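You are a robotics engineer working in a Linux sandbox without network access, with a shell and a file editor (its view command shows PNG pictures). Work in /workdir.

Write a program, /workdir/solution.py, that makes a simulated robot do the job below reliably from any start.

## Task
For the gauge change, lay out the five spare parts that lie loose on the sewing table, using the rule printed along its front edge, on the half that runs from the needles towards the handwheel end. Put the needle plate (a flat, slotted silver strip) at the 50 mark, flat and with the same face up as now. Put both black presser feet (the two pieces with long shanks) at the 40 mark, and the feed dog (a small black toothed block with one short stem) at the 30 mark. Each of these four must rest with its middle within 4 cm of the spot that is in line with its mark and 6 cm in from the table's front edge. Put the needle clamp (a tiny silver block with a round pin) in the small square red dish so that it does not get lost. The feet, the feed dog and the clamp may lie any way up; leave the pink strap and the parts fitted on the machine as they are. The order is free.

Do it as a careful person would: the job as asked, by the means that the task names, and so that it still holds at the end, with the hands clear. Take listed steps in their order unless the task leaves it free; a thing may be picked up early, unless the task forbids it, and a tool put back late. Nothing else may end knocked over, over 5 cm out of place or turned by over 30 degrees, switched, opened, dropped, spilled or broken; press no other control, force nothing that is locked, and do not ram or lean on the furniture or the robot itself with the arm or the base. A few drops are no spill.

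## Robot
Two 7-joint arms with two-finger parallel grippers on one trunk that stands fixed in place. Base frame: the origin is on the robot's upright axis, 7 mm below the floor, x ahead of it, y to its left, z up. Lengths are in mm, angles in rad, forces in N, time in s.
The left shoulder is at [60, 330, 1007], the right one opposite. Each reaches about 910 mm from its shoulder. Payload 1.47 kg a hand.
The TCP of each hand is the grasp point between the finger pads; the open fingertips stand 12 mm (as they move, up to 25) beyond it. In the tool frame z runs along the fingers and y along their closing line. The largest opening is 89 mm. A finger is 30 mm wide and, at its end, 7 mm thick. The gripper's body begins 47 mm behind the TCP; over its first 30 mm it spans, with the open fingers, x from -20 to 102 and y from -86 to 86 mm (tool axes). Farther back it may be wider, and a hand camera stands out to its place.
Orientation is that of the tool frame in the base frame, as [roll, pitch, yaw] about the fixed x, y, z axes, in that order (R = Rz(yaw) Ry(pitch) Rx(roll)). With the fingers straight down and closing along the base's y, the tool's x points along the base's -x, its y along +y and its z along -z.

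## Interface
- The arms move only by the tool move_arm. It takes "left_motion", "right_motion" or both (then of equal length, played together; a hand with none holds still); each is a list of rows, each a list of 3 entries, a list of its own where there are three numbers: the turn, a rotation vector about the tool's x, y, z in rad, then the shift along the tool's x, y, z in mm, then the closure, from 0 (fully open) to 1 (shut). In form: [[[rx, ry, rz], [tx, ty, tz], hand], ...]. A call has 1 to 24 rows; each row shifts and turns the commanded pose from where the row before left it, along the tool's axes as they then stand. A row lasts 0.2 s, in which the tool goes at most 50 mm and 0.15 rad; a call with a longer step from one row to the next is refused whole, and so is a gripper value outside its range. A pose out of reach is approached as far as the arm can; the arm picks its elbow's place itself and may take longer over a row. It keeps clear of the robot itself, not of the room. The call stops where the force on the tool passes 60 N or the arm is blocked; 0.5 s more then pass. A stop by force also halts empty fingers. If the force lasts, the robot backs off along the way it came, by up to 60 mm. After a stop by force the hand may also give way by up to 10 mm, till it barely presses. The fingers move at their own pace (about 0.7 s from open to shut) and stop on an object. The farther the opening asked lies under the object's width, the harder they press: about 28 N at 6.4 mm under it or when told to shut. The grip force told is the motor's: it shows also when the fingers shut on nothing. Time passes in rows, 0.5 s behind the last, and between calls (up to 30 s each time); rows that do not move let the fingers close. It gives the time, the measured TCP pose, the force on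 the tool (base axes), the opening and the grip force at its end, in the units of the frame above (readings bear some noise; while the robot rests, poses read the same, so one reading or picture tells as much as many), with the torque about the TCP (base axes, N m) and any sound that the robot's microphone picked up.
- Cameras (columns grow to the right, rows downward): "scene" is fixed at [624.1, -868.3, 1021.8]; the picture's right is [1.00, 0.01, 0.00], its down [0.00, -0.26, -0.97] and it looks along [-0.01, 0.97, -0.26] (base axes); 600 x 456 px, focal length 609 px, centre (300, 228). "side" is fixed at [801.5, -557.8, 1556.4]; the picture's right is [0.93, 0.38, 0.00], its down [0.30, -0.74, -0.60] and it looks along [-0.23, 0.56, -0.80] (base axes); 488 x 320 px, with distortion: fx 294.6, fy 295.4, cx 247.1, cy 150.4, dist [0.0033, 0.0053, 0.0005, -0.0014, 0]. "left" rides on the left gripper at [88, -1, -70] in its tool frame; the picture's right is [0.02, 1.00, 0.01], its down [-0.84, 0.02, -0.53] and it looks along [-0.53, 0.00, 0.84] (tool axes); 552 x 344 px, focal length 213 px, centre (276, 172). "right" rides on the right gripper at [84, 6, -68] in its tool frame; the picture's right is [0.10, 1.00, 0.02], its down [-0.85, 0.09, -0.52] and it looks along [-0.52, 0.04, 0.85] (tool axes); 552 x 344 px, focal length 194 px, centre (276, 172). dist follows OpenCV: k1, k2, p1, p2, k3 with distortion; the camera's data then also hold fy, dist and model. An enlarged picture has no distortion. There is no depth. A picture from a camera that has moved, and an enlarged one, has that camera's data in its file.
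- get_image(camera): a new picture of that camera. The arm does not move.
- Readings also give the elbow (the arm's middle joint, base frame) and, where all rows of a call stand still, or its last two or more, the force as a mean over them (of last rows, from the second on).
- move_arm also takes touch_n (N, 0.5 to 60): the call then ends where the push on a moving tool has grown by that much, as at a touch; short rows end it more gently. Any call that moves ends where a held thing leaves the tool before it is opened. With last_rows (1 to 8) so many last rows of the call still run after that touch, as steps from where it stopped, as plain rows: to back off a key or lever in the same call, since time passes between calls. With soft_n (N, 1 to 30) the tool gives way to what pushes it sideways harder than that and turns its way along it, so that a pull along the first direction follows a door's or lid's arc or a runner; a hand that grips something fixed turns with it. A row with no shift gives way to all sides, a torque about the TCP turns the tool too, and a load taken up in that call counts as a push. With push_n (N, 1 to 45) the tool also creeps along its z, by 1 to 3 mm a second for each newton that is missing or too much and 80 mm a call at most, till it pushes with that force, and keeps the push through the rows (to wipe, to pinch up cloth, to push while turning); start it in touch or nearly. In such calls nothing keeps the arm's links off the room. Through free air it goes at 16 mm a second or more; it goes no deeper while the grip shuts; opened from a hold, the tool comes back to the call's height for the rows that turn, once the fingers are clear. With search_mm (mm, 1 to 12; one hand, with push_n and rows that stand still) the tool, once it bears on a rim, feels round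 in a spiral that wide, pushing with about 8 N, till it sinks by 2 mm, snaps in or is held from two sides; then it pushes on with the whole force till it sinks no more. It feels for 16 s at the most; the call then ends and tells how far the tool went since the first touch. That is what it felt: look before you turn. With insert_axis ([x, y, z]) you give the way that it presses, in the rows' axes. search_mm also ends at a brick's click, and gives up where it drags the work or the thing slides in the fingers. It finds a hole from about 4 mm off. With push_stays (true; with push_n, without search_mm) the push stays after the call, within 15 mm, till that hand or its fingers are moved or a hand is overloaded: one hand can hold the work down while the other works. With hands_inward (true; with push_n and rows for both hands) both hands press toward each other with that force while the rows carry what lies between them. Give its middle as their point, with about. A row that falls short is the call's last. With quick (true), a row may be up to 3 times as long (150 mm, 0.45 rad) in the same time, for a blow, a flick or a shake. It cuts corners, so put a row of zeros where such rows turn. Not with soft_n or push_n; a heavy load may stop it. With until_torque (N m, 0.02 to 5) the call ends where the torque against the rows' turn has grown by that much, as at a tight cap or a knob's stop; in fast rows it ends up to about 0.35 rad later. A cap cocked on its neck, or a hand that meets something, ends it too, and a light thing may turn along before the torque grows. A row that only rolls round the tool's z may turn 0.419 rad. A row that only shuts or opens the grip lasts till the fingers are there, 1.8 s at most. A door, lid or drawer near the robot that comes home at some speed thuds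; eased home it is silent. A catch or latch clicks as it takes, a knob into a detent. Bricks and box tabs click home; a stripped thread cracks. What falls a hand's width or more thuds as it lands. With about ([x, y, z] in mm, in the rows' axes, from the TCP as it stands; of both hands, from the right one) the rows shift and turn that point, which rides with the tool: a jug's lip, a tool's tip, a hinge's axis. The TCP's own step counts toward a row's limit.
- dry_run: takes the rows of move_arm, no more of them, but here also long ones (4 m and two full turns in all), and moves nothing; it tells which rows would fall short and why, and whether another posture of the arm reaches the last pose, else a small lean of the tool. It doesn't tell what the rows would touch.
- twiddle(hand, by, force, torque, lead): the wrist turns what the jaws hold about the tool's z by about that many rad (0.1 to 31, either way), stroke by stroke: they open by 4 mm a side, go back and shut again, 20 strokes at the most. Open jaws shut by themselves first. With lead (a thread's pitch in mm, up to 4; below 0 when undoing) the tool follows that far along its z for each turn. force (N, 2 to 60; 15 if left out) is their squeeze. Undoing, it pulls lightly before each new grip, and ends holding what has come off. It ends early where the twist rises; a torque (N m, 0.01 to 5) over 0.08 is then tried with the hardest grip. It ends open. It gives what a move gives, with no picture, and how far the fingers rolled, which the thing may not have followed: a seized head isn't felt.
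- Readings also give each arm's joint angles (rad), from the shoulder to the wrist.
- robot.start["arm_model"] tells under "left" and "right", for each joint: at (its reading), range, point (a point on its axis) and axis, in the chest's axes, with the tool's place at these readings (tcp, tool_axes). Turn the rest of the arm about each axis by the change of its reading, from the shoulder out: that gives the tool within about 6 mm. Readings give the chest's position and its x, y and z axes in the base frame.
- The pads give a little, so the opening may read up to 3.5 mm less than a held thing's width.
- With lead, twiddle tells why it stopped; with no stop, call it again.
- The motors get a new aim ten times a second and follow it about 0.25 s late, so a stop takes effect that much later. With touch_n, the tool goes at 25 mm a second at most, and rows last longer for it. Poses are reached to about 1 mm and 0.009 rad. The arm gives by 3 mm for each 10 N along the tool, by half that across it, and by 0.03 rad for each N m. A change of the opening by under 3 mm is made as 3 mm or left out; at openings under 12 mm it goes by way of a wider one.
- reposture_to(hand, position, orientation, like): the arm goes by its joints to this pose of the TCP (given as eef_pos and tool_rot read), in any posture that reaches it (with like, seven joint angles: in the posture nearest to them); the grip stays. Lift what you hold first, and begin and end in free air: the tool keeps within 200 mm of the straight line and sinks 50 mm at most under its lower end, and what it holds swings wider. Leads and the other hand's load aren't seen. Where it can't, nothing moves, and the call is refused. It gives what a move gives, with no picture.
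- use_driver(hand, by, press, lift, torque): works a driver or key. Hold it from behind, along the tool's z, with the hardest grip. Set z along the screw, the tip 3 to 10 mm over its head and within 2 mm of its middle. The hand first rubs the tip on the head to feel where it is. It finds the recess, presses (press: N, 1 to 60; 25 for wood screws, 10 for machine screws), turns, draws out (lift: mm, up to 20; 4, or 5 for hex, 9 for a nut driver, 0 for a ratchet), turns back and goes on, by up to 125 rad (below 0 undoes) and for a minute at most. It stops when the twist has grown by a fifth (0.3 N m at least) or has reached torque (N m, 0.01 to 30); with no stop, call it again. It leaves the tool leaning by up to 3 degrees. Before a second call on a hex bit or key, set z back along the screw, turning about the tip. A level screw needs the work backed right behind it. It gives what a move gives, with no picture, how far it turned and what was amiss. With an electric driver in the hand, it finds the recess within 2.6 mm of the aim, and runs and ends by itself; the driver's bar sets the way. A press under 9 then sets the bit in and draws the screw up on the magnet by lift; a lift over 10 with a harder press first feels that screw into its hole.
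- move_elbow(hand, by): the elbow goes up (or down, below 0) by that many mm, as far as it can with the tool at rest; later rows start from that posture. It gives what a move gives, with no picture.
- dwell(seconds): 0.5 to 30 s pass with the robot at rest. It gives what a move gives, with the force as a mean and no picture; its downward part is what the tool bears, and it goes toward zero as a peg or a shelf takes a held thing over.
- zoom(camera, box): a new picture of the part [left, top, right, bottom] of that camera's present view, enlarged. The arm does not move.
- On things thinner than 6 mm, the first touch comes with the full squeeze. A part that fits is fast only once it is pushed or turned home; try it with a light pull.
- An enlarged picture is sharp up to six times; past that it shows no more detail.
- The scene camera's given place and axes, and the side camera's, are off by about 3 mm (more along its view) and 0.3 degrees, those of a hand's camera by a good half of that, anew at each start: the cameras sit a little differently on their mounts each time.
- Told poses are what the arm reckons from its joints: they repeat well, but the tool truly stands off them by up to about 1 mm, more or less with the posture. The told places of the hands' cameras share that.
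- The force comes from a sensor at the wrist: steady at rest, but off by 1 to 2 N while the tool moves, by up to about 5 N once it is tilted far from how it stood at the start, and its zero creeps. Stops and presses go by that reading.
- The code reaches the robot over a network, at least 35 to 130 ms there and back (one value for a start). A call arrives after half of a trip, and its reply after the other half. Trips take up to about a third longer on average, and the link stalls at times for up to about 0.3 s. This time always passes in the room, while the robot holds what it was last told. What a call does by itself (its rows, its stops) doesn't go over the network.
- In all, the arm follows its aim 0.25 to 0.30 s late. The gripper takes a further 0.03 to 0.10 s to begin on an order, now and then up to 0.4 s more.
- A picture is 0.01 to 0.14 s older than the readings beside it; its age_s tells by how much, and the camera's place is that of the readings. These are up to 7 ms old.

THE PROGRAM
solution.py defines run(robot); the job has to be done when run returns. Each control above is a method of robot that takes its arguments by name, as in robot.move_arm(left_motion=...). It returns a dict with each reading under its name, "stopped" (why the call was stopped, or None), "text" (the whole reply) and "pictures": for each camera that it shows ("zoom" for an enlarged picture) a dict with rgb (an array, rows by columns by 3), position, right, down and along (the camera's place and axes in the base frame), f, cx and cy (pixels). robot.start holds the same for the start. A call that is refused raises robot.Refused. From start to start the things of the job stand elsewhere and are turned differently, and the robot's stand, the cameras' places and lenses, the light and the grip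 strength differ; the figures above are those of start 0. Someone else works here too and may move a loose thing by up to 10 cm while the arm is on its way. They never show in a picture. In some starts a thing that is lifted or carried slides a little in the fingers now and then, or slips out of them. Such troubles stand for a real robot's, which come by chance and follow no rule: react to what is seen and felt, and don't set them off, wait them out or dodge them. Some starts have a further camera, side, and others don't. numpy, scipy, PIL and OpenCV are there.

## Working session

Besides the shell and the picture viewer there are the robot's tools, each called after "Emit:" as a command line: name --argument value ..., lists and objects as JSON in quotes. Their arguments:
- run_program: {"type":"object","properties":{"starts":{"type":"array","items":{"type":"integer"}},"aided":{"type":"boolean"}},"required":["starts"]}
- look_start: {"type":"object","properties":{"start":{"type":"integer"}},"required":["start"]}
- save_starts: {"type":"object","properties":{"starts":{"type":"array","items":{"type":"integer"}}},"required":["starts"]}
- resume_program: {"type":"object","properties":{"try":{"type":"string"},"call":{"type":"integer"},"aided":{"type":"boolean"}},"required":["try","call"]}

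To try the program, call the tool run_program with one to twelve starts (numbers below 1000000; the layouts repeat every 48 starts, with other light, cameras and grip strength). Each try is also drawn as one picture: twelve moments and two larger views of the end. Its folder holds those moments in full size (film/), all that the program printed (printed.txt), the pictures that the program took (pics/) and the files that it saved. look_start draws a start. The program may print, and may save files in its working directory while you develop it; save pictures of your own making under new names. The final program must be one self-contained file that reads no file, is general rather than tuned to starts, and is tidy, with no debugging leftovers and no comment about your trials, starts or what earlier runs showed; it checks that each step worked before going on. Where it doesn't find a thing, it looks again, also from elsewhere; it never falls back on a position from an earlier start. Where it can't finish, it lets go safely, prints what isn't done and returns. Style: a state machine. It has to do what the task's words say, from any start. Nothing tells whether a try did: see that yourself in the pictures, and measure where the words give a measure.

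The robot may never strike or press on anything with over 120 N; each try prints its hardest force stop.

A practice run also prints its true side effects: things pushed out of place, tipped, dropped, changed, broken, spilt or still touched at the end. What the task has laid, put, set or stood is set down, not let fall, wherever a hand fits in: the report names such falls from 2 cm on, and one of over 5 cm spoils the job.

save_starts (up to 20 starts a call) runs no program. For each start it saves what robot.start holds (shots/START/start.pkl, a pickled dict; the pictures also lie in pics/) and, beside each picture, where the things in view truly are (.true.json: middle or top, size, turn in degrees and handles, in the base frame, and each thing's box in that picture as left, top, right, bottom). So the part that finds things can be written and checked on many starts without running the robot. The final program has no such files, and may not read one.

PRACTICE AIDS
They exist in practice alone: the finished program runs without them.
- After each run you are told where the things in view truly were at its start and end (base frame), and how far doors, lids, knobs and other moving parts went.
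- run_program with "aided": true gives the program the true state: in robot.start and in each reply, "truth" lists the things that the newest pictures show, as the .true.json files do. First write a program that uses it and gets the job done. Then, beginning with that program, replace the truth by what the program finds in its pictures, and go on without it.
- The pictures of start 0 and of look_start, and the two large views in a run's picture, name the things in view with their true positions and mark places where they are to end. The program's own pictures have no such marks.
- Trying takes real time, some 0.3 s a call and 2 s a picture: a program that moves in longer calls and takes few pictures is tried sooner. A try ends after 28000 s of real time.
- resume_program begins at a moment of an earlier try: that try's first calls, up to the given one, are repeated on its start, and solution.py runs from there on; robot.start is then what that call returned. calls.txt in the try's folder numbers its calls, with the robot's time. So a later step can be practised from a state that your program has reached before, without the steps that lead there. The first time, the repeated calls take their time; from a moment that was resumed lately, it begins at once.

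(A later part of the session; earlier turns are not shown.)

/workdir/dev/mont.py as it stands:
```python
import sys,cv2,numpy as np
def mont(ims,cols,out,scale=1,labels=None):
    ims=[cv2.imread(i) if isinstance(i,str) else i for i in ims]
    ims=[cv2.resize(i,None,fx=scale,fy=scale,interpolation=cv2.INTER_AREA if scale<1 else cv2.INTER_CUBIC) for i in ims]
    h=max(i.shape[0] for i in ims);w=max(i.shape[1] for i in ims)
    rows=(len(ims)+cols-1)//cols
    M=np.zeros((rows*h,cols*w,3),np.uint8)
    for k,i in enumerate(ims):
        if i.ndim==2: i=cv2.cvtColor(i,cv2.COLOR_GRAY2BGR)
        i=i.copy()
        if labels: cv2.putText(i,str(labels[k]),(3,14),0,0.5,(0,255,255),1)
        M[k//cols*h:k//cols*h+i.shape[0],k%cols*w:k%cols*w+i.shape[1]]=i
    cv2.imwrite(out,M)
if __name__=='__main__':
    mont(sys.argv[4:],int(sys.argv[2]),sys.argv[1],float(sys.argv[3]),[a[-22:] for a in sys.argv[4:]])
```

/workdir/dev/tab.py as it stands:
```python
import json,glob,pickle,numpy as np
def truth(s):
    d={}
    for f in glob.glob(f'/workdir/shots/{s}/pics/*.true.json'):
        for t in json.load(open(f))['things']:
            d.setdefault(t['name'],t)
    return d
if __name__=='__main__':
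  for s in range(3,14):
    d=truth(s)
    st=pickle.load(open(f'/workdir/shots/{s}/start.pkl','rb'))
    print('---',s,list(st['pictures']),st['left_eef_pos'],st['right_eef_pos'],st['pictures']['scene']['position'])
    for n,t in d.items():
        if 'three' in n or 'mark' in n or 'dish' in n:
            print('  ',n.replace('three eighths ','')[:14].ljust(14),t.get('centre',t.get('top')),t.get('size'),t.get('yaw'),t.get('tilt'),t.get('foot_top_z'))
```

View /tmp/m.png

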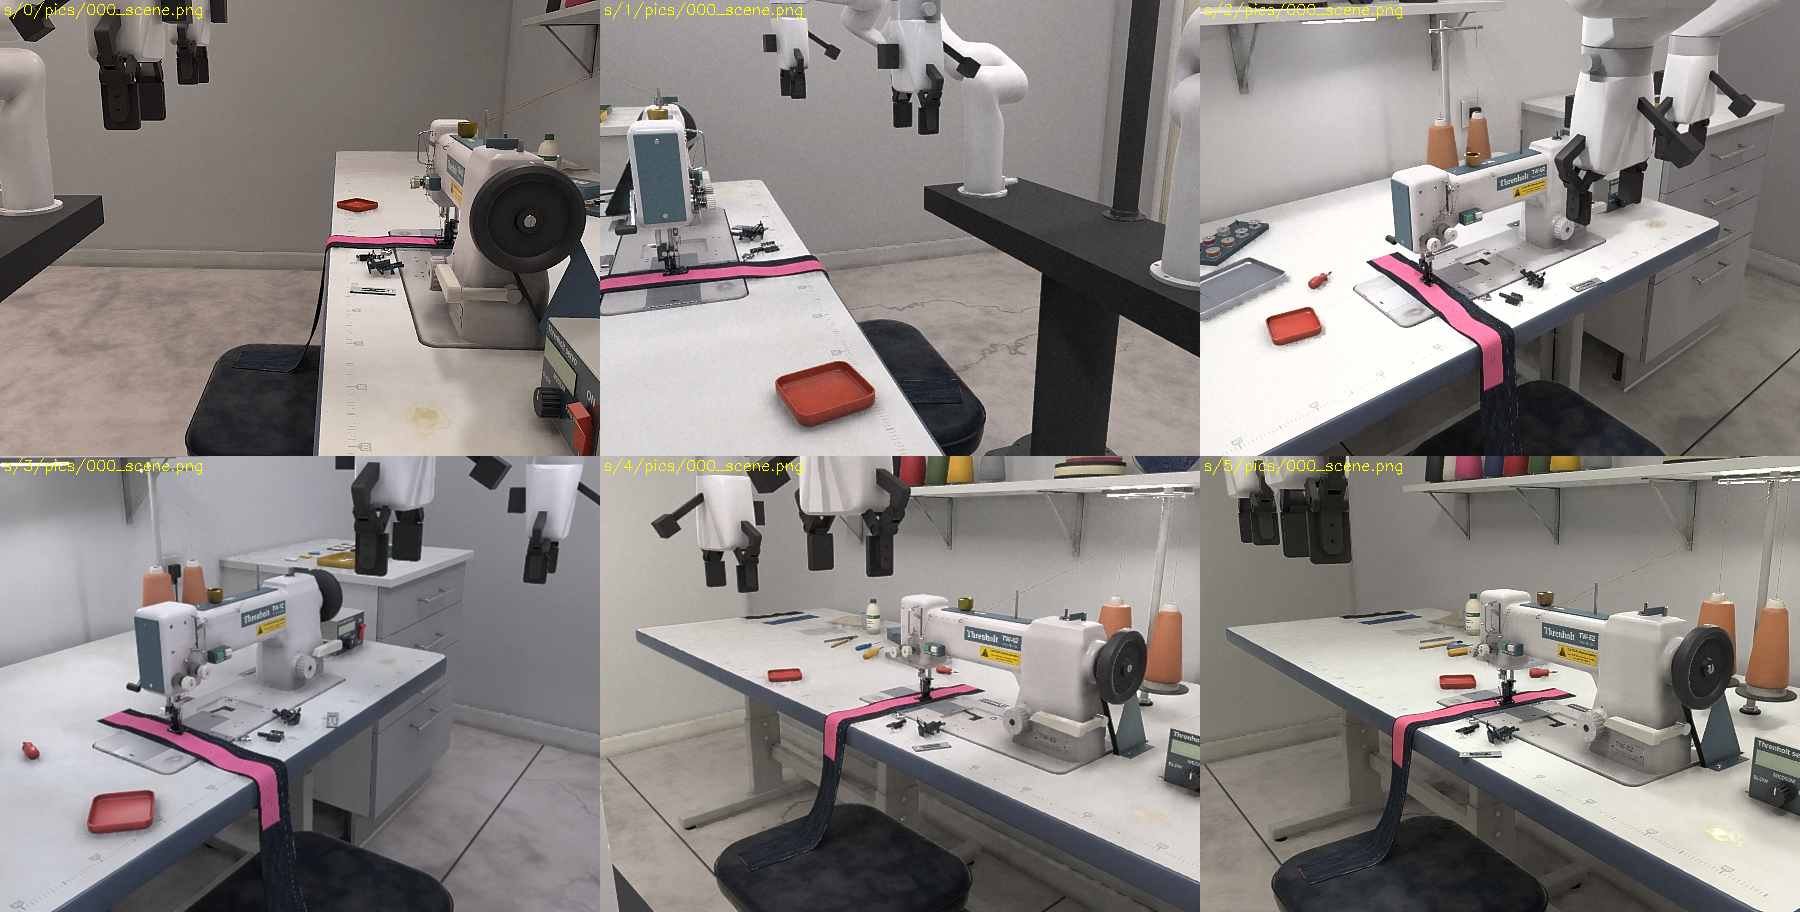

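View /tmp/m2.png

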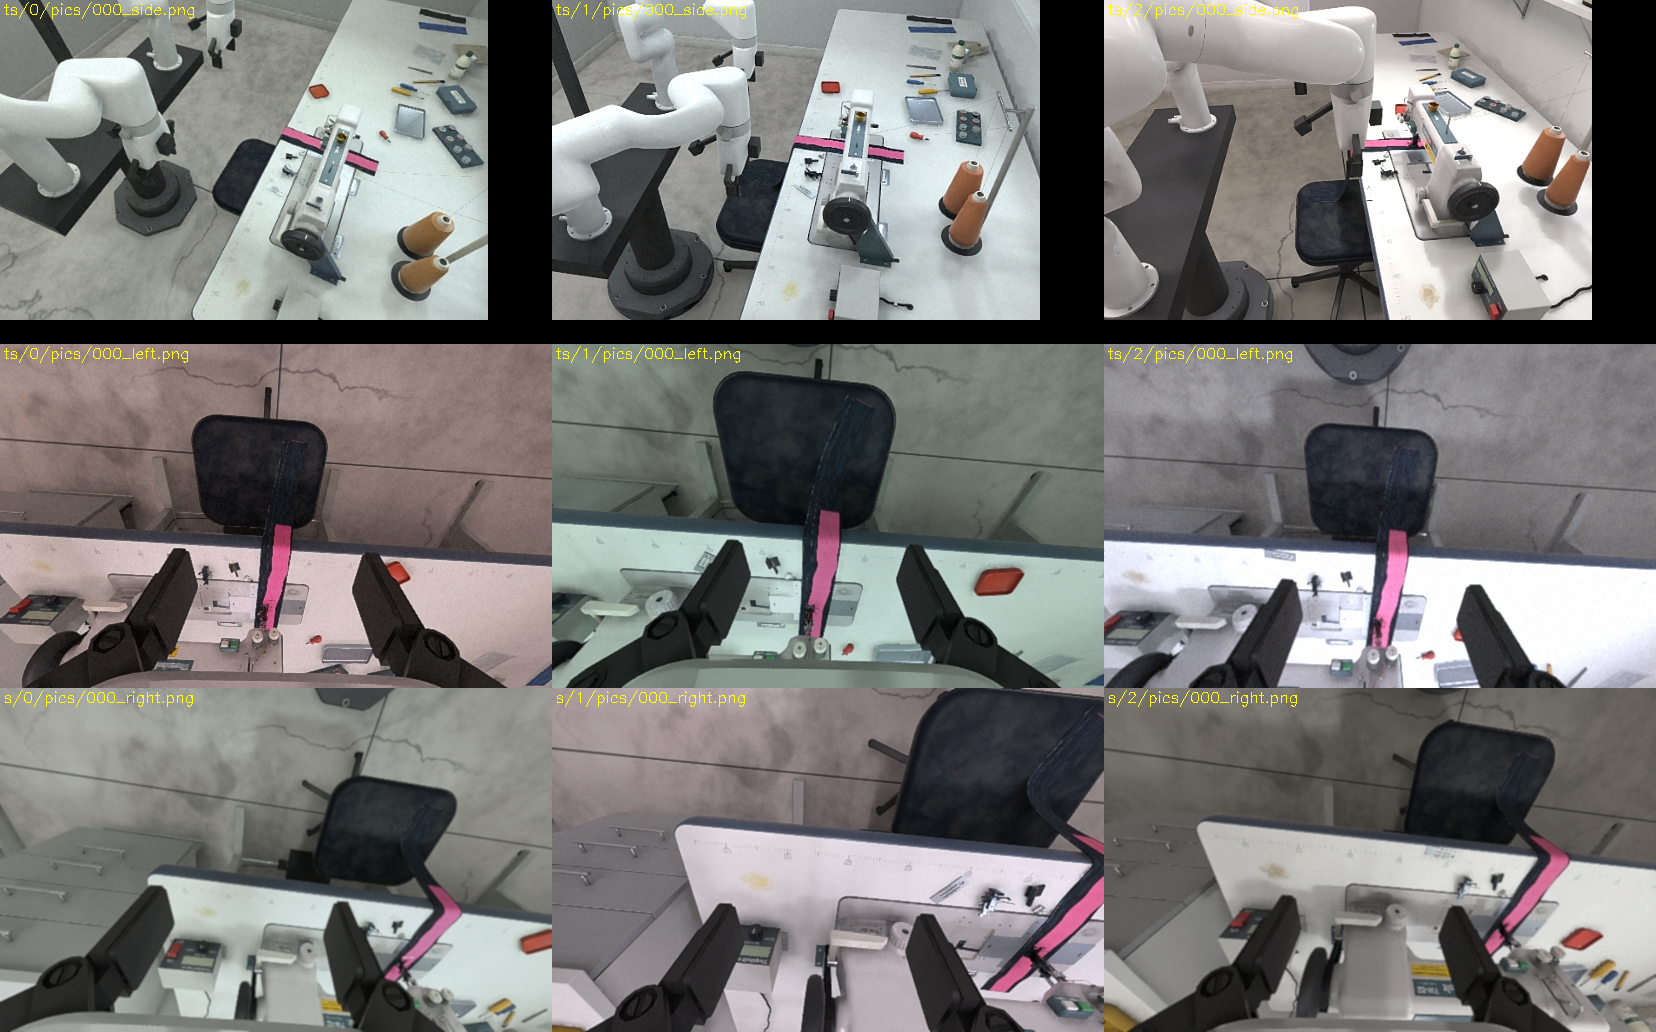

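```bash
cd /workdir; cat >> dev/tab.py <<'E'
def frame(d):
    a=np.array(d['30 cm mark of the table rule']['top']);b=np.array(d['50 cm mark of the table rule']['top'])
    s=np.linalg.norm(b-a)/200; u=(b-a)/np.linalg.norm(b-a); v=np.array([-u[1],u[0],0])
    return a-300*s*u,u,v,s
E
python3 - <<'E'
import sys; sys.path.insert(0,'dev')
from tab import *
np.set_printoptions(suppress=True,precision=0,linewidth=200)
import collections
A=collections.defaultdict(list)
for s in range(36):
    d=truth(s); o,u,v,k=frame(d)
    row=[]
    for n,t in d.items():
        p=np.array(t.get('centre',t.get('top')))-o
        q=np.array([p@u,p@v,p[2]])/k
        A[n].append(q)
    st=pickle.load(open(f'/workdir/shots/{s}/start.pkl','rb'))
    yaw=np.degrees(np.arctan2(v[1],v[0]))
    print(s,'side' in st['pictures'],o,'%.3f %.1f z/k %.0f'%(k,yaw,o[2]/k),A['three eighths needle plate'][-1],round(d['three eighths needle plate']['yaw']-yaw),A['screw dish'][-1])
for n,a in A.items():
    a=np.array(a);print(n,a.mean(0),a.min(0),a.max(0))
E
cat > solution.py <<'E'
import numpy as np, pickle
from scipy.spatial.transform import Rotation as Rot
def pose(r,h): return np.array(r[h+'_eef_pos']),Rot.from_euler('xyz',r[h+'_tool_rot']).as_matrix()
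def go(robot,r,h,p,R,g=0):
    p0,R0=pose(r,h)
    rv=Rot.from_matrix(R0.T@R).as_rotvec()
    n=int(max(1,np.ceil(np.linalg.norm(p-p0)/45),np.ceil(np.linalg.norm(rv)/0.14)))
    rows=[];Rc=R0
    for i in range(n):
        rows.append([list(rv/n),list(Rc.T@(p-p0)/n),g]);Rc=Rc@Rot.from_rotvec(rv/n).as_matrix()
    r=robot.move_arm(**{h+'_motion':rows});print(p,r['text'],list(r['pictures']));return r
def proj(c,p):
    d=p-c['position'];z=d@c['along'];return np.array([c['cx']+c['f']*(d@c['right'])/z,c['cy']+c['f']*(d@c['down'])/z])
def run(robot):
    r=robot.start
    print(type(r['truth']), str(r['truth'])[:300])
    tr=r['truth']
    if isinstance(tr,dict): tr=tr.get('things',tr)
    T={t['name']:np.array(t.get('centre',t.get('top'))) for t in tr}
    D=np.diag([-1.,1,-1])
    f=T['three eighths inner presser foot']
    out=[]
    for h,p,R in [('right',f+[-50,0,120],D),('right',f+[-30,0,50],D)]:
        r=go(robot,r,h,p,R)
        im=robot.get_image(camera=h); print(im['text']); c=im['pictures'][h]; out.append(c)
        for n in ['inner presser foot','feed dog','needle clamp','needle plate']:
            x,y=proj(c,T['three eighths '+n])
            z=robot.zoom(camera=h,box=[int(x-46),int(y-46),int(x+46),int(y+46)]); out.append(z['pictures']['zoom'])
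            print({k:(v if k!='rgb' else v.shape) for k,v in z['pictures']['zoom'].items()})
    z=robot.zoom(camera=h,box=[0,0,552,344]);print(z['text'],{k:(v if k!='rgb' else v.shape) for k,v in z['pictures']['zoom'].items()})
    z=robot.zoom(camera=h,box=[100,100,400,200]);print({k:(v if k!='rgb' else v.shape) for k,v in z['pictures']['zoom'].items()})
    for cam in ['scene','side']:
        x,y=proj(robot.start['pictures'][cam],f)
        z=robot.zoom(camera=cam,box=[int(x-40),int(y-40),int(x+40),int(y+40)])
    pickle.dump(out,open('out.pkl','wb'))
E
```

```text
0 True [714. 124. 724.] 0.941 -3.0 z/k 769 [229.  10.   2.] 84 [-304.    1.    4.]
1 True [667.  94. 769.] 1.027 -3.4 z/k 749 [219.  22.   2.] -125 [-385.   16.    5.]
2 True [664. 124. 725.] 0.960 -1.5 z/k 755 [220. -42.   1.] 172 [-245.  175.    4.]
3 True [650. 120. 708.] 0.920 -5.9 z/k 770 [198. -32.   1.] -150 [-222.   30.    3.]
4 True [682.  74. 727.] 0.952 -3.6 z/k 764 [198. -13.   1.] -112 [-361.   23.    3.]
5 True [704. 191. 713.] 0.946 6.7 z/k 753 [184. -37.   1.] -124 [-191.  162.    3.]
6 True [682. 158. 702.] 0.925 -1.5 z/k 759 [218.  31.   2.] 24 [-235.  140.    4.]
7 True [622. 190. 821.] 1.081 5.8 z/k 760 [219.  -5.   2.] -169 [-359.   12.    4.]
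8 True [656. 112. 720.] 0.962 -3.9 z/k 748 [229. -14.   2.] 171 [-277.   26.    4.]
9 True [688. 236. 702.] 0.923 4.7 z/k 761 [230.  -5.   2.] 57 [-335.   85.    4.]
10 True [696. 130. 712.] 0.931 -2.8 z/k 765 [244. -25.   2.] -162 [-176.   47.    4.]
11 True [679.  72. 786.] 1.037 -3.3 z/k 758 [232.  31.   2.] 144 [-295.  109.    4.]
12 True [721. 114. 798.] 1.046 -6.0 z/k 763 [232.  -0.   1.] -97 [-188.   59.    4.]
13 True [676. 228. 788.] 1.030 5.6 z/k 765 [180. -42.   2.] 156 [-157.   57.    4.]
14 True [668. 198. 712.] 0.946 6.7 z/k 752 [192. -12.   1.] -102 [-197.  170.    4.]
15 True [684. 220. 737.] 0.960 5.7 z/k 768 [232.  30.   2.] 165 [-231.   56.    4.]
16 True [698. 190. 726.] 0.947 3.9 z/k 766 [220. -23.   1.] -53 [-246.    7.    4.]
17 True [654. 108. 790.] 1.045 -1.6 z/k 756 [201. -28.   2.] -101 [-244.   37.    4.]
18 True [630. 226. 728.] 0.950 5.7 z/k 767 [214. -16.   2.] -161 [-265.  156.    4.]
19 True [648. 258. 718.] 0.936 6.4 z/k 767 [229. -17.   1.] 4 [-214.  106.    3.]
20 True [649. 136. 728.] 0.958 -4.2 z/k 760 [193. -25.   1.] 175 [-277.  186.    4.]
21 True [656. 114. 714.] 0.944 -5.2 z/k 756 [241.  24.   1.] 8 [-182.   51.    4.]
22 True [680. 138. 787.] 1.045 -1.1 z/k 753 [215.  44.   2.] -4 [-244.  180.    5.]
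23 True [740. 142. 709.] 0.932 -4.0 z/k 761 [252.  -6.   1.] -67 [-239.   68.    4.]
24 True [614. 190. 718.] 0.941 6.4 z/k 763 [213.  14.   2.] 128 [-160.  -21.    4.]
25 True [663. 174. 706.] 0.930 0.0 z/k 759 [219. -39.   1.] 11 [-167.  145.    4.]
26 True [426. 586. 786.] 1.042 38.6 z/k 754 [227.  18.   1.] -17 [-297.  178.    4.]
27 True [641. 134. 823.] 1.076 -5.9 z/k 765 [242.  16.   2.] 89 [-380.   23.    4.]
28 True [688. 148. 806.] 1.063 -4.0 z/k 758 [207. -43.   2.] 140 [-291.  145.    5.]
29 True [654. 160. 702.] 0.920 -0.3 z/k 763 [241. -22.   2.] 179 [-232.  111.    4.]
30 True [660. 186. 780.] 1.029 5.0 z/k 758 [235. -20.   2.] -27 [-379.  100.    4.]
31 True [688. 128. 745.] 0.972 -3.2 z/k 767 [225. -12.   1.] 165 [-191.  162.    4.]
32 True [646. 140. 740.] 0.965 -1.5 z/k 767 [215. -25.   2.] 125 [-271.   -5.    4.]
33 True [720. 157. 730.] 0.966 -2.7 z/k 756 [221. -24.   2.] 162 [-199.  157.    4.]
34 True [680.  40. 802.] 1.040 -5.8 z/k 771 [222. -26.   2.] -11 [-298.  117.    4.]
35 True [657. 181. 784.] 1.040 -1.1 z/k 754 [182.  15.   1.] 89 [-267.   96.    4.]
three eighths needle plate [219.  -8.   2.] [180. -43.   1.] [252.  44.   2.]
50 cm mark of the table rule [500.   0.   0.] [500.  -0.   0.] [500.   0.   0.]
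three eighths outer presser foot [149.  44.   8.] [148.  43.   7.] [151.  45.   9.]
40 cm mark of the table rule [400.   0.   0.] [399.  -1.   0.] [401.   1.   0.]
three eighths inner presser foot [149.  23.  15.] [148.  22.  15.] [149.  24.  16.]
three eighths feed dog [77. 14.  4.] [75. 13.  4.] [78. 16.  5.]
30 cm mark of the table rule [300.   0.   0.] [300.  -0.   0.] [300.   0.   0.]
three eighths needle clamp [44. 45.  3.] [43. 43.  3.] [46. 46.  4.]
screw dish [-256.   88.    4.] [-385.  -21.    3.] [-157.  186.    5.]
bobbin winder lever [356. 149. 227.] [355. 148. 226.] [357. 149. 228.]
reverse lever [387. 103.  69.] [386. 103.  68.] [388. 104.  69.]
handwheel [431. 152. 160.] [431. 151. 159.] [432. 153. 161.]
winder spindle [330. 152. 225.] [329. 151. 224.] [331. 153. 226.]
thread take-up link [ 25. 112. 188.] [ 24. 111. 187.] [ 27. 113. 189.]
right tension knob [ 12.  92. 120.] [ 10.  90. 119.] [ 14.  93. 121.]
stitch length dial [293.  87.  51.] [292.  86.  50.] [294.  87.  52.]
left tension knob [-24.  92. 112.] [-25.  89. 112.] [-23.  93. 113.]
three eighths presser foot sole [148.  19.  14.] [147.  18.  13.] [149.  20.  15.]
stitch key [ 60. 101. 134.] [ 59. 100. 134.] [ 62. 102. 135.]
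lamp key [ 81. 101. 134.] [ 80.  99. 134.] [ 83. 102. 135.]
quarter inch needle clamp [  0. 142.  67.] [  0. 142.  67.] [  0. 142.  68.]
speed knob [560. 145.  24.] [559. 145.  24.] [560. 146.  25.]
denim strap [-23.  -2. -82.] [-23.  -5. -83.] [-22.   1. -81.]
presser bar [ -1. 161.  68.] [ -1. 160.  68.] [ -1. 161.  69.]
presser foot lifter [-27. 195. 101.] [-27. 195. 101.] [-27. 195. 101.]
quarter inch inner presser foot [ -1. 149.  25.] [ -1. 149.  25.] [ -1. 149.  25.]
```

Emit:
run_program --starts '[0]' --aided true

```text
start 0: the program ran to its end; ended at 7 s after 16 calls; force stops 0; side effects: none; picture: runs/003_start0/film.png
truly, at the start (base frame, mm): three eighths needle plate middle [712.0, -92.0, 726.0], turned 81.0 degrees; 50 cm mark of the table rule top [689.0, -346.0, 724.0], turned -93.0 degrees; three eighths outer presser foot middle [748.0, -18.0, 732.0], turned -91.0 degrees; 40 cm mark of the table rule top [694.0, -252.0, 724.0], turned -93.0 degrees; three eighths inner presser foot middle [728.0, -16.0, 739.0], turned -95.0 degrees; three eighths feed dog middle [723.0, 52.0, 728.0], turned -86.0 degrees; 30 cm mark of the table rule top [699.0, -158.0, 724.0], turned -93.0 degrees; three eighths needle clamp middle [754.0, 81.0, 727.0], turned -27.0 degrees; screw dish top [730.0, 410.0, 728.0], turned -49.0 degrees; bobbin winder lever middle [836.0, -218.0, 938.0], turned to 0.0 degrees (shut 0.0, open 25.0); reverse lever middle [792.0, -244.0, 789.0], turned to -0.0 degrees (shut 0.0, open 24.0); handwheel middle [836.0, -289.0, 875.0], turned to 0.0 degrees (shut 0.0, open 360.0); winder spindle middle [841.0, -193.0, 936.0], turned to 0.0 degrees (shut 0.0, open 360.0); thread take-up link middle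 [818.0, 96.0, 901.0], turned to 0.0 degrees (shut 0.0, open 52.0); right tension knob middle [799.0, 110.0, 838.0], turned to 0.0 degrees (shut -120.0, open 120.0); stitch length dial middle [781.0, -155.0, 772.0], turned to 0.0 degrees (shut -192.0, open 135.0)
truly, at the end (base frame, mm): three eighths needle plate middle [712.0, -92.0, 726.0], turned 81.0 degrees; 50 cm mark of the table rule top [689.0, -346.0, 724.0], turned -93.0 degrees; three eighths outer presser foot middle [748.0, -18.0, 732.0], turned -91.0 degrees; 40 cm mark of the table rule top [694.0, -252.0, 724.0], turned -93.0 degrees; three eighths inner presser foot middle [728.0, -16.0, 739.0], turned -95.0 degrees; three eighths feed dog middle [723.0, 52.0, 728.0], turned -86.0 degrees; 30 cm mark of the table rule top [699.0, -158.0, 724.0], turned -93.0 degrees; three eighths needle clamp middle [754.0, 81.0, 727.0], turned -27.0 degrees; screw dish top [730.0, 410.0, 728.0], turned -49.0 degrees; three eighths presser foot sole middle [724.0, -15.0, 737.0], turned to 27.0 degrees (shut -4.0, open 27.0); lamp key middle [804.0, 44.0, 851.0], slid to -0.0 (shut 0.0, open 3.0); stitch key middle [805.0, 64.0, 851.0], slid to -0.0 (shut 0.0, open 3.0); stitch length dial middle [781.0, -155.0, 772.0], turned to 0.0 degrees (shut -192.0, open 135.0); right tension knob middle [799.0, 110.0, 838.0], turned to 0.0 degrees (shut -120.0, open 120.0); right slide plate middle [853.0, 67.0, 727.0], slid to 0.0 (shut 0.0, open 49.0); clutch reset button middle [877.0, -40.0, 725.0], slid to -0.0 (shut 0.0, open 2.0)
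truly, parts that move: bobbin winder lever turns from 0 (shut) to 25 (open) degrees: 0 at the start, 0 to 0 on the way, 0 at the end; reverse lever turns from 0 (shut) to 24 (open) degrees: -0 at the start, -0 to -0 on the way, -0 at the end; handwheel turns from 0 (shut) to 360 (open) degrees: 0 at the start, 0 to 0 on the way, 0 at the end; winder spindle turns from 0 (shut) to 360 (open) degrees: 0 at the start, 0 to 0 on the way, 0 at the end; thread take-up link turns from 0 (shut) to 52 (open) degrees: 0 at the start, 0 to 0 on the way, 0 at the end; right tension knob turns from -120 (shut) to 120 (open) degrees: 0 at the start, 0 to 0 on the way, 0 at the end; stitch length dial turns from -192 (shut) to 135 (open) degrees: 0 at the start, 0 to 0 on the way, 0 at the end; three eighths presser foot sole turns from -4 (shut) to 27 (open) degrees: 27 at the start, 27 to 27 on the way, 27 at the end
 array([0.8503, 0.0916, 0.5182]), 'along': array([ 0.5174,  0.0351, -0.8551]), 'f': 724.1, 'cx': 563.9, 'cy': 213.1, 'age_s': 0.036, 'rgb': (344, 552, 3)}
[698. -16. 789.] clock: 5.6
left_eef_pos: [440.3, 142.5, 1004.7]
left_tool_rot: [3.141, 0.0, 3.14]
left_wrist_force: [-0.3, -0.1, -0.1]
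left_wrist_torque: [0.02, -0.05, 0.0]
left_finger_gap: 88.8
left_finger_force: 0.1
left_joint angles: [0.822, -0.185, -0.337, 2.119, -0.066, 1.197, -2.63]
left_elbow: [69.0, 345.9, 1303.9]
right_eef_pos: [697.8, -16.2, 788.3]
right_tool_rot: [-3.141, 0.0, 3.14]
right_wrist_force: [0.0, 0.2, -0.1]
right_wrist_torque: [-0.04, -0.01, 0.01]
right_finger_gap: 88.8
right_finger_force: 0.1
right_joint angles: [0.33, 1.147, 0.304, 0.803, -0.293, 1.223, -2.58]
right_elbow: [327.1, -222.1, 1082.0]
right joints allow a turn about the tool's z of: [5.934, -0.524]
chest position: [-0.2, 0.1, 1007.2]
chest axes: [[1.0, 0.0, 0.0], [0.0, 1.0, 0.0], [0.0, 0.0, 1.0]] []
taken
{'position': array([615.2,  -9.7, 856.3]), 'right': array([-0.0965,  0.9952, -0.0173]), 'down': array([0.8503, 0.0915, 0.5183]), 'along': array([ 0.5173,  0.0353, -0.855 ]), 'f': 724.1, 'cx': 347.0, 'cy': 15.0, 'age_s': 0.025, 'rgb': (344, 552, 3)}
{'position': array([615.1,  -9.7, 856.4]), 'right': array([-0.0964,  0.9952, -0.0173]), 'down': array([0.8502, 0.0914, 0.5185]), 'along': array([ 0.5175,  0.0353, -0.8549]), 'f': 724.1, 'cx': 47.9, 'cy': 41.1, 'age_s': 0.045, 'rgb': (344, 552, 3)}
{'position': array([615.1,  -9.7, 856.4]), 'right': array([-0.0964,  0.9952, -0.0173]), 'down': array([0.8502, 0.0914, 0.5184]), 'along': array([ 0.5174,  0.0353, -0.855 ]), 'f': 724.1, 'cx': -30.6, 'cy': -59.8, 'age_s': 0.029, 'rgb': (344, 552, 3)}
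{'position': array([615. ,  -9.7, 856.4]), 'right': array([-0.0965,  0.9952, -0.0173]), 'down': array([0.8502, 0.0915, 0.5183]), 'along': array([ 0.5174,  0.0354, -0.855 ]), 'f': 724.1, 'cx': 683.6, 'cy': 138.3, 'age_s': 0.033, 'rgb': (344, 552, 3)}
1.00 times; it has an f, cx and cy of its own {'position': array([615. ,  -9.7, 856.5]), 'right': array([-0.0965,  0.9952, -0.0173]), 'down': array([0.8502, 0.0915, 0.5183]), 'along': array([ 0.5174,  0.0354, -0.855 ]), 'f': 193.7, 'cx': 276.0, 'cy': 172.0, 'age_s': 0.03, 'rgb': (344, 552, 3)}
{'position': array([615. ,  -9.7, 856.5]), 'right': array([-0.0966,  0.9952, -0.0173]), 'down': array([0.8502, 0.0915, 0.5183]), 'along': array([ 0.5174,  0.0354, -0.855 ]), 'f': 356.3, 'cx': 323.8, 'cy': 212.5, 'age_s': 0.041, 'rgb': (344, 552, 3)}
```

```bash
cd /workdir; ls runs/003_start0 runs/003_start0/pics; cat runs/003_start0/calls.txt | cut -c1-200; head -c 1500 runs/003_start0/printed.txt; python3 dev/mont.py /tmp/m.png 3 1 runs/003_start0/pics/*.png; python3 - <<'E'
import sys; sys.path.insert(0,'dev')
from tab import *
for n,t in truth(26).items(): print(n,t.get('centre',t.get('top')),t.get('yaw'))
E
python3 dev/mont.py /tmp/m2.png 2 1 shots/26/pics/*.png
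```

```text
runs/003_start0:
calls.txt
film
film.png
out.pkl
pics
printed.txt
solution.py

runs/003_start0/pics:
000_left.json
000_left.png
000_right.json
000_right.png
000_scene.json
000_scene.png
000_side.json
000_side.png
002_right.json
002_right.png
003_zoom.json
003_zoom.png
004_zoom.json
004_zoom.png
005_zoom.json
005_zoom.png
006_zoom.json
006_zoom.png
009_right.json
009_right.png
010_zoom.json
010_zoom.png
011_zoom.json
011_zoom.png
012_zoom.json
012_zoom.png
013_zoom.json
013_zoom.png
014_zoom.json
014_zoom.png
015_zoom.json
015_zoom.png
016_zoom.json
016_zoom.png
017_zoom.json
017_zoom.png
1 3.8 s move_arm
2 3.9 s get_image
3 4.0 s zoom
4 4.2 s zoom
5 4.3 s zoom
6 4.4 s zoom
7 5.6 s move_arm
8 5.7 s get_image
9 5.8 s zoom
10 6.0 s zoom
11 6.1 s zoom
12 6.4 s zoom
13 6.5 s zoom
14 6.6 s zoom
15 6.8 s zoom
16 6.9 s zoom
<class 'list'> [{'name': 'three eighths needle plate', 'centre': [712.0, -92.0, 726.0], 'size': [19.0, 61.0, 3.0], 'yaw': 81.0, 'tilt': 0, 'foot_top_z': [724.0, 727.0]}, {'name': '50 cm mark of the table rule', 'top': [689.0, -346.0, 724.0], 'size': [68.0, 79.0], 'yaw': -93.0}, {'name': 'three eighths outer presse
[678. -16. 859.] clock: 3.8
left_eef_pos: [440.1, 142.4, 1004.8]
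left_tool_rot: [3.141, 0.0, 3.14]
left_wrist_force: [-0.1, 0.1, -0.3]
left_wrist_torque: [-0.01, -0.01, 0.0]
left_finger_gap: 88.8
left_finger_force: 0.0
left_joint angles: [0.822, -0.185, -0.337, 2.119, -0.066, 1.197, -2.628]
left_elbow: [69.0, 345.9, 1303.9]
right_eef_pos: [678.2, -15.0, 860.2]
right_tool_rot: [-3.14, 0.0, 3.14]
right_wrist_force: [0.1, 0.0, 1.0]
right_wrist_torque: [0.02, 0.01, 0.01]
right_finger_gap: 88.8
right_finger_force: 0.6
right_joint angles: [0.314, 0.967, 0.323, 0.925, -0.276, 1.286, -2.559]
right_elbow: [311.0, -231.0, 1132.0]
right joints allow a turn about the tool's z of: [5.934, -0.524]
chest position: [-0.3, 0.1, 1007.2]
chest axes: [[1.0, 0.0, 0.0001], [0.0, 1.0, 0.0], [-0.0001, 0.0, 1.0]] []
taken
{'position': array([595.2,  -8.4, 926.6]), 'right': array([-0.0974,  0.9951, -0.0184]), 'down': array([0.851 , 0.0928, 0.5168]), 'along': array([ 0.516 ,  0.0346, -0.8559]), 'f': 724.1, 'cx': 332.1, 'cy': 127.1, 'age_s': 0.021, 'rgb': (344, 552, 3)}
{'position': array([595.6,  -8.8, 927.5]), 'right': array([-0.0966,  0.9951, -0.0176]), 'down': array([0.85  , 0.0917, 0.5187three eighths needle plate [588.0, 412.0, 787.0] 22.0
50 cm mark of the table rule [751.0, 178.0, 786.0] -52.0
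three eighths outer presser foot [559.0, 493.0, 794.0] -50.0
40 cm mark of the table rule [686.0, 260.0, 786.0] -52.0
three eighths inner presser foot [542.0, 480.0, 802.0] -53.0
three eighths feed dog [488.0, 532.0, 790.0] -45.0
30 cm mark of the table rule [621.0, 341.0, 786.0] -52.0
three eighths needle clamp [492.0, 579.0, 789.0] 14.0
screw dish [378.0, 943.0, 790.0] 59.0
thread take-up link [534.0, 638.0, 981.0] None
lamp key [561.0, 585.0, 926.0] None
stitch key [547.0, 602.0, 926.0] None
right tension knob [509.0, 636.0, 911.0] None
left tension knob [486.0, 665.0, 903.0] None
three eighths presser foot sole [538.0, 477.0, 800.0] None
presser bar [557.0, 691.0, 857.0] None
```

View /tmp/m.png

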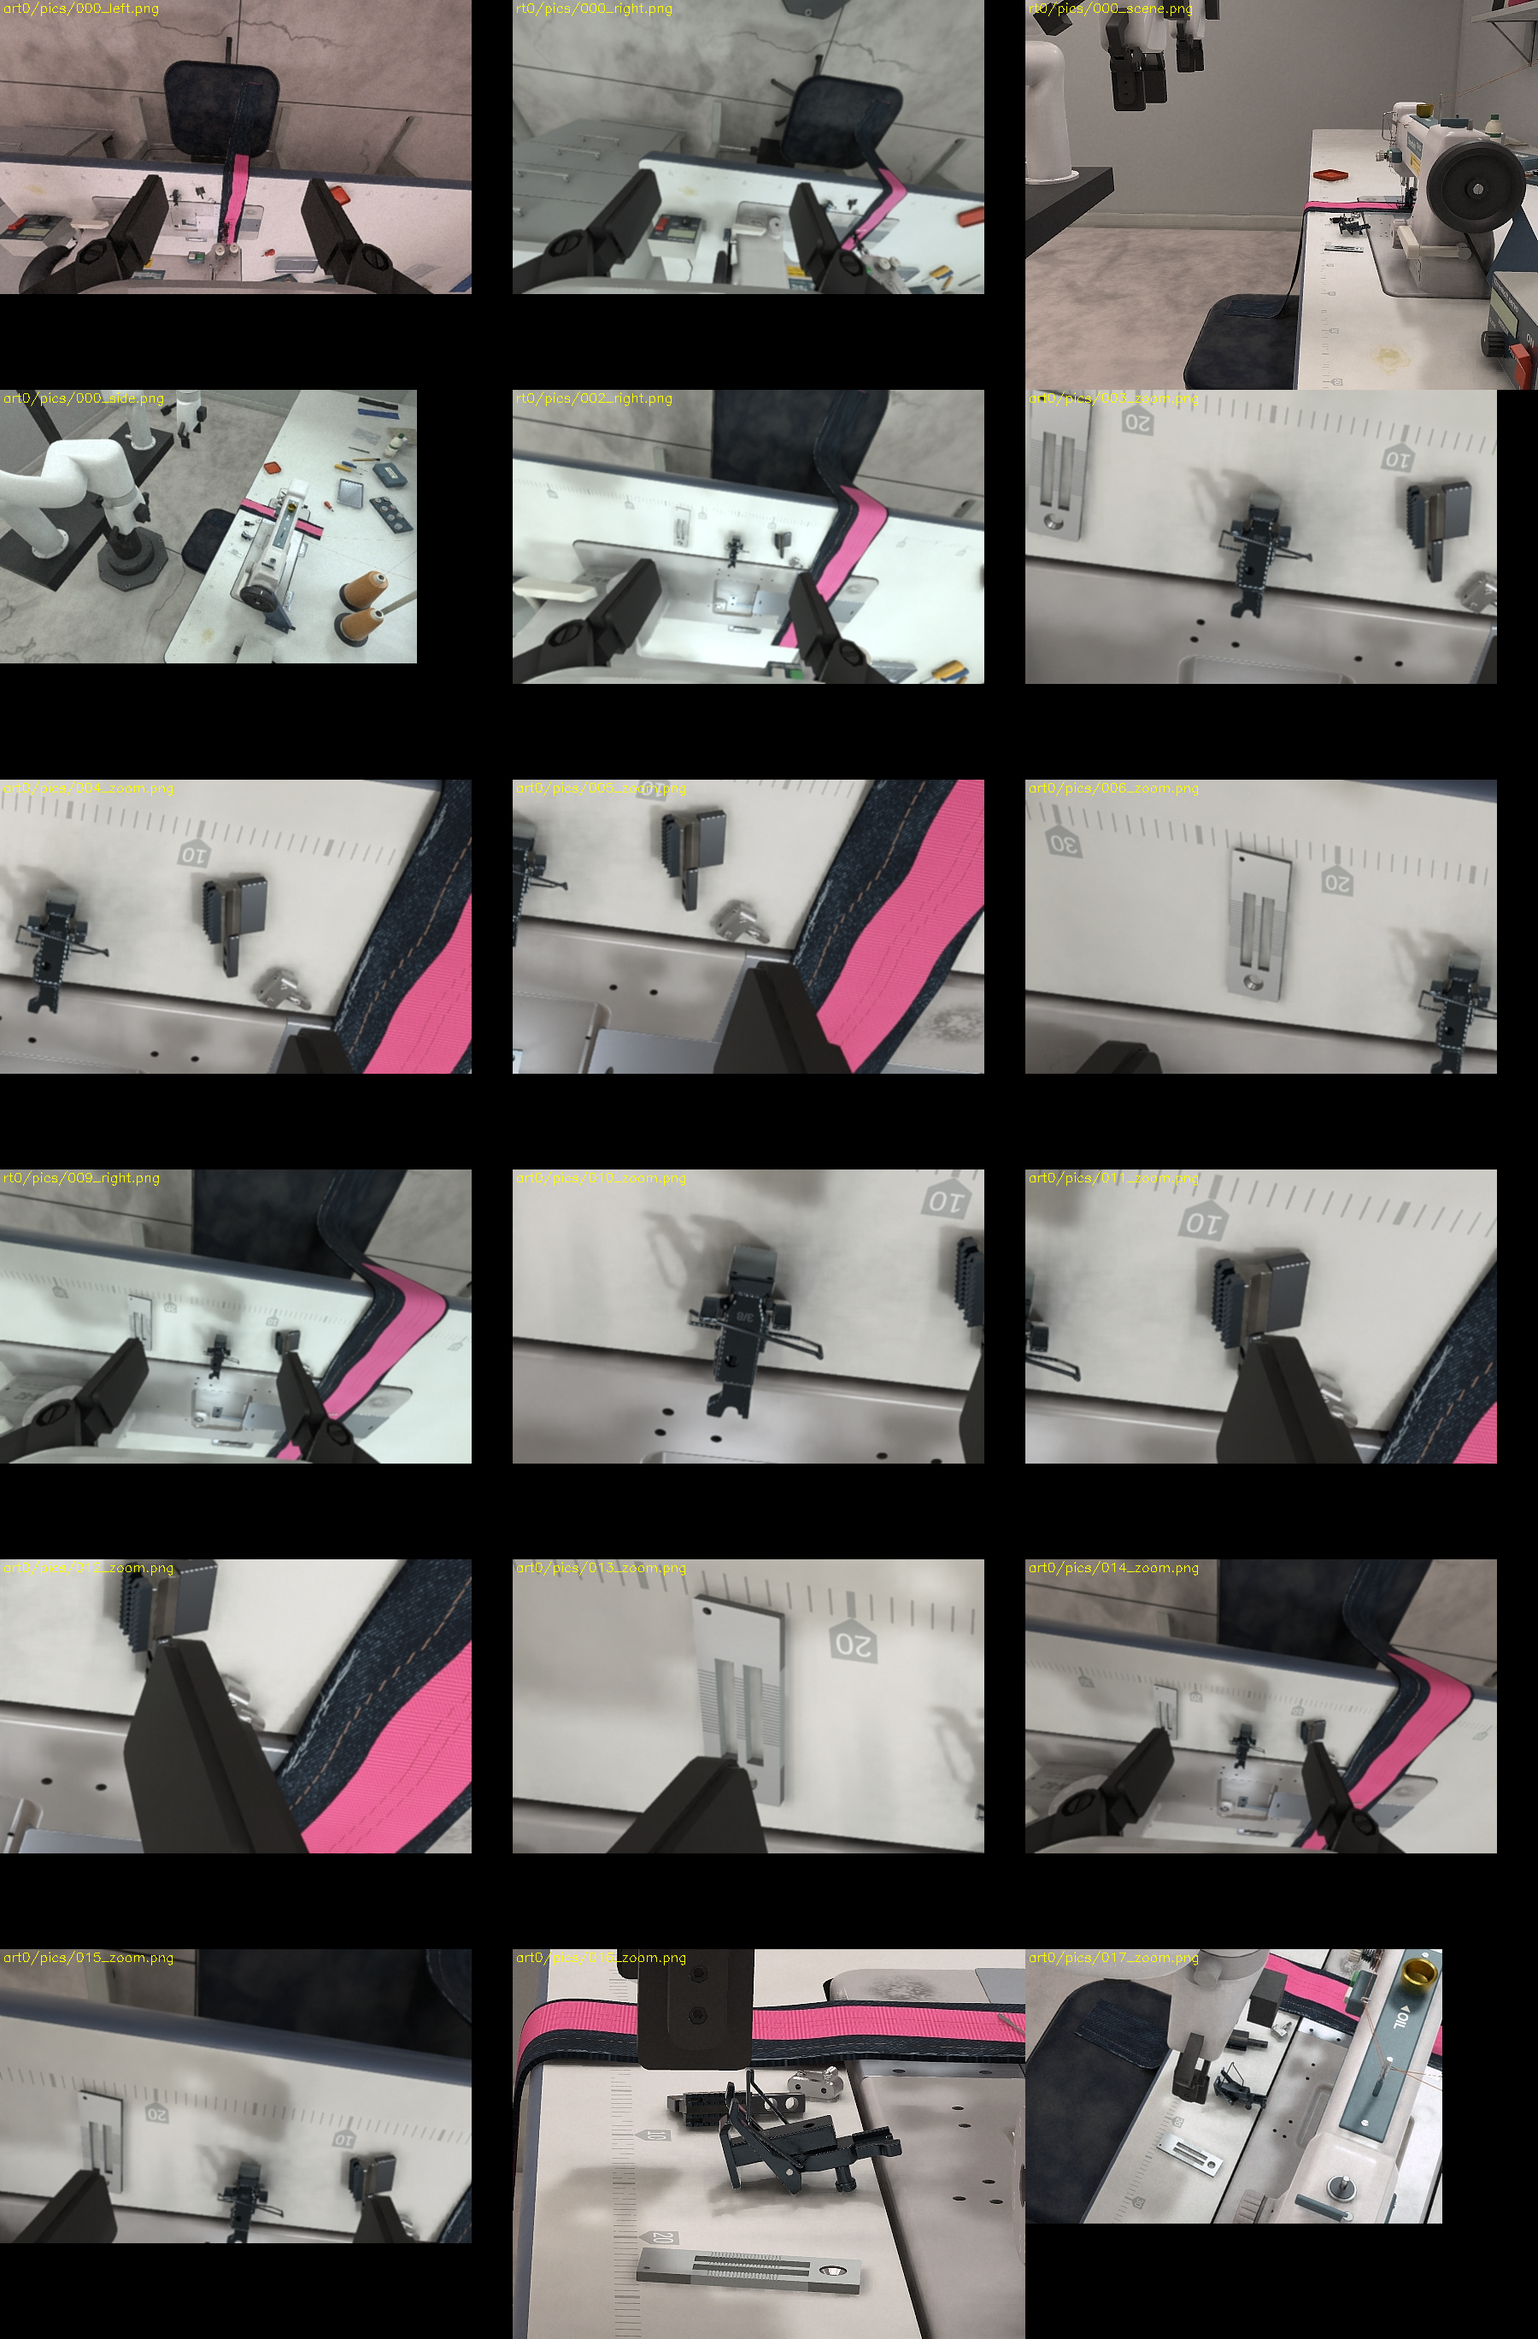

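View /tmp/m2.png

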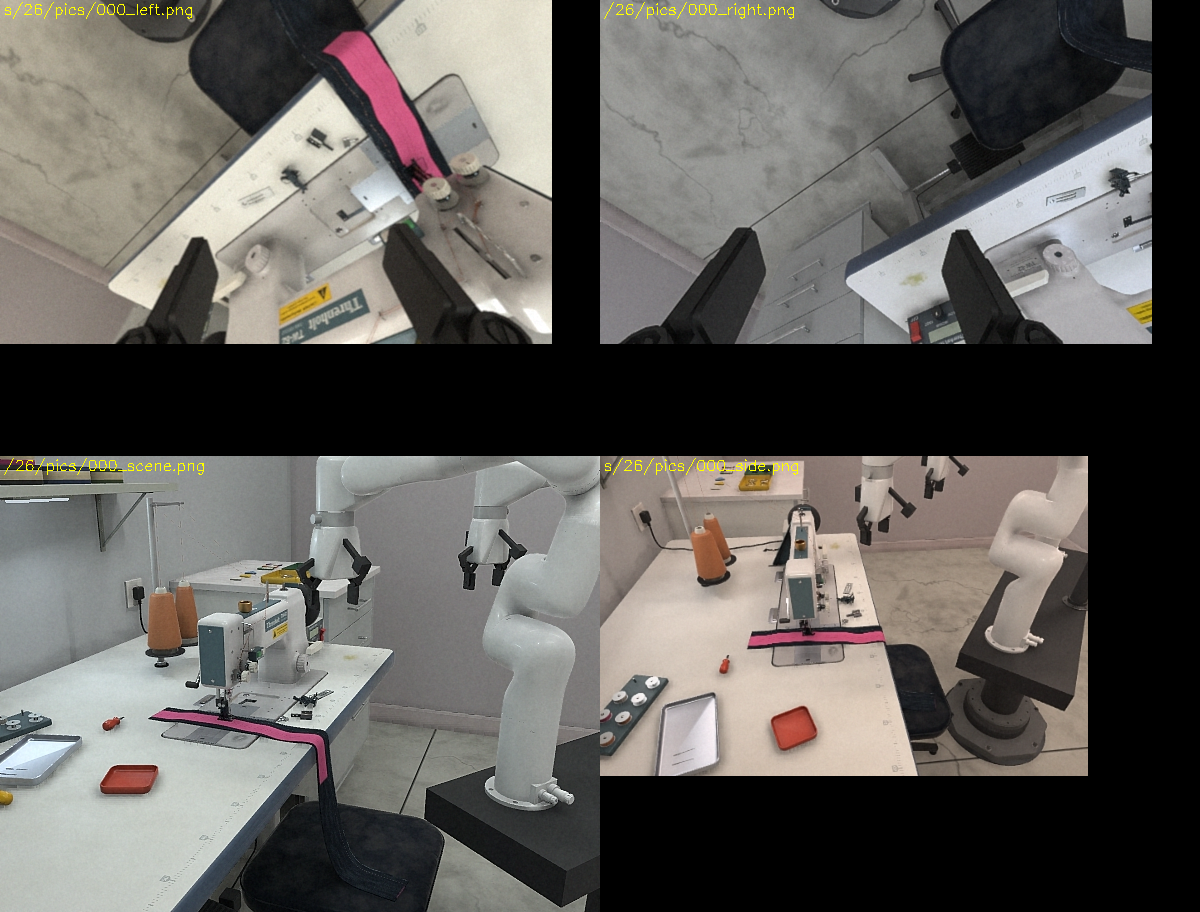

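```bash
cd /workdir; cat > dev/head.py <<'E'
import numpy as np, pickle
from scipy.spatial.transform import Rotation as Rot
def pose(r,h): return np.array(r[h+'_eef_pos']),Rot.from_euler('xyz',r[h+'_tool_rot']).as_matrix()
def go(robot,r,h,p,R,g=0,step=45,**kw):
    p0,R0=pose(r,h)
    rv=Rot.from_matrix(R0.T@R).as_rotvec()
    n=int(max(1,np.ceil(np.linalg.norm(p-p0)/step),np.ceil(np.linalg.norm(rv)/0.14)))
    rows=[];Rc=R0
    for i in range(n):
        rows.append([list(rv/n),list(Rc.T@(p-p0)/n),g]);Rc=Rc@Rot.from_rotvec(rv/n).as_matrix()
    for i in range(0,n,24):
        r=robot.move_arm(**{h+'_motion':rows[i:i+24]},**kw)
    print(np.round(p,1),g,r[h+'_eef_pos'],r[h+'_wrist_force'],r[h+'_finger_gap'],r[h+'_finger_force'],r['stopped']);return r
def proj(c,p):
    d=p-c['position'];z=d@c['along'];return np.array([c['cx']+c['f']*(d@c['right'])/z,c['cy']+c['f']*(d@c['down'])/z])
def zoom(robot,c,cam,p,k=6):
    x,y=proj(c,p);H,W=c['rgb'].shape[:2];w=W/k/2;h=H/k/2
    x=np.clip(x,w,W-w);y=np.clip(y,h,H-h)
    return robot.zoom(camera=cam,box=[int(x-w),int(y-h),int(x+w),int(y+h)])['pictures']['zoom']
D=np.diag([-1.,1,-1])
def Rz(a): return Rot.from_euler('z',a,degrees=True).as_matrix()
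def Ry(a): return Rot.from_euler('y',a,degrees=True).as_matrix()
def truths(r): return {t['name'].replace('three eighths ',''):np.array(t.get('centre',t.get('top'))) for t in r['truth']}
E
cp dev/head.py solution.py; cat >> solution.py <<'E'
def run(robot):
    r=robot.start;T=truths(r);h='right'
    f=T['inner presser foot']; sc=robot.start['pictures']['scene']
    zoom(robot,sc,'scene',f,10)
    for yaw,tilt,back in [(0,0,25),(0,25,40),(60,0,25),(-60,0,25),(0,-30,20)]:
        R=Rz(yaw-3)@Ry(tilt)@D
        p=f-R[:,2]*back+(R[:,0]*0 if tilt<=0 else np.array([-30,0,0]))
        if tilt>0: continue
        r=go(robot,r,h,p+[0,0,30],R)
        r=go(robot,r,h,p,R)
        c=robot.get_image(camera=h)['pictures'][h]
        zoom(robot,c,h,f+[6,0,-3],3)
    p=T['50 cm mark of the table rule']
    r=go(robot,r,h,f+[-60,0,100],D)
    r=go(robot,r,h,p+[-30,0,100],D)
    for g in [0,0.5,0.75,1]:
        r=go(robot,r,h,p+[0,0,40],D,g)
        r=go(robot,r,h,p+[0,0,40],D,g)
        r=go(robot,r,h,p+[0,0,0],D,g,step=2,touch_n=3)
        r=robot.dwell(seconds=0.5);print(r['right_eef_pos'],r['right_wrist_force'])
        zoom(robot,sc,'scene',p+[0,0,30],4)
        if g==0: robot.get_image(camera='scene')
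        r=go(robot,r,h,p+[0,0,40],D,g)
    for g in [0,0.5,0.75,1]:
        r=go(robot,r,h,p+[-30,0,40],Rz(80)@D,g)
        r=go(robot,r,h,p+[-30,0,40],Rz(80)@D,g)
        robot.get_image(camera='scene')
    robot.get_image(camera=h)
E
```

```text
(no output)
```

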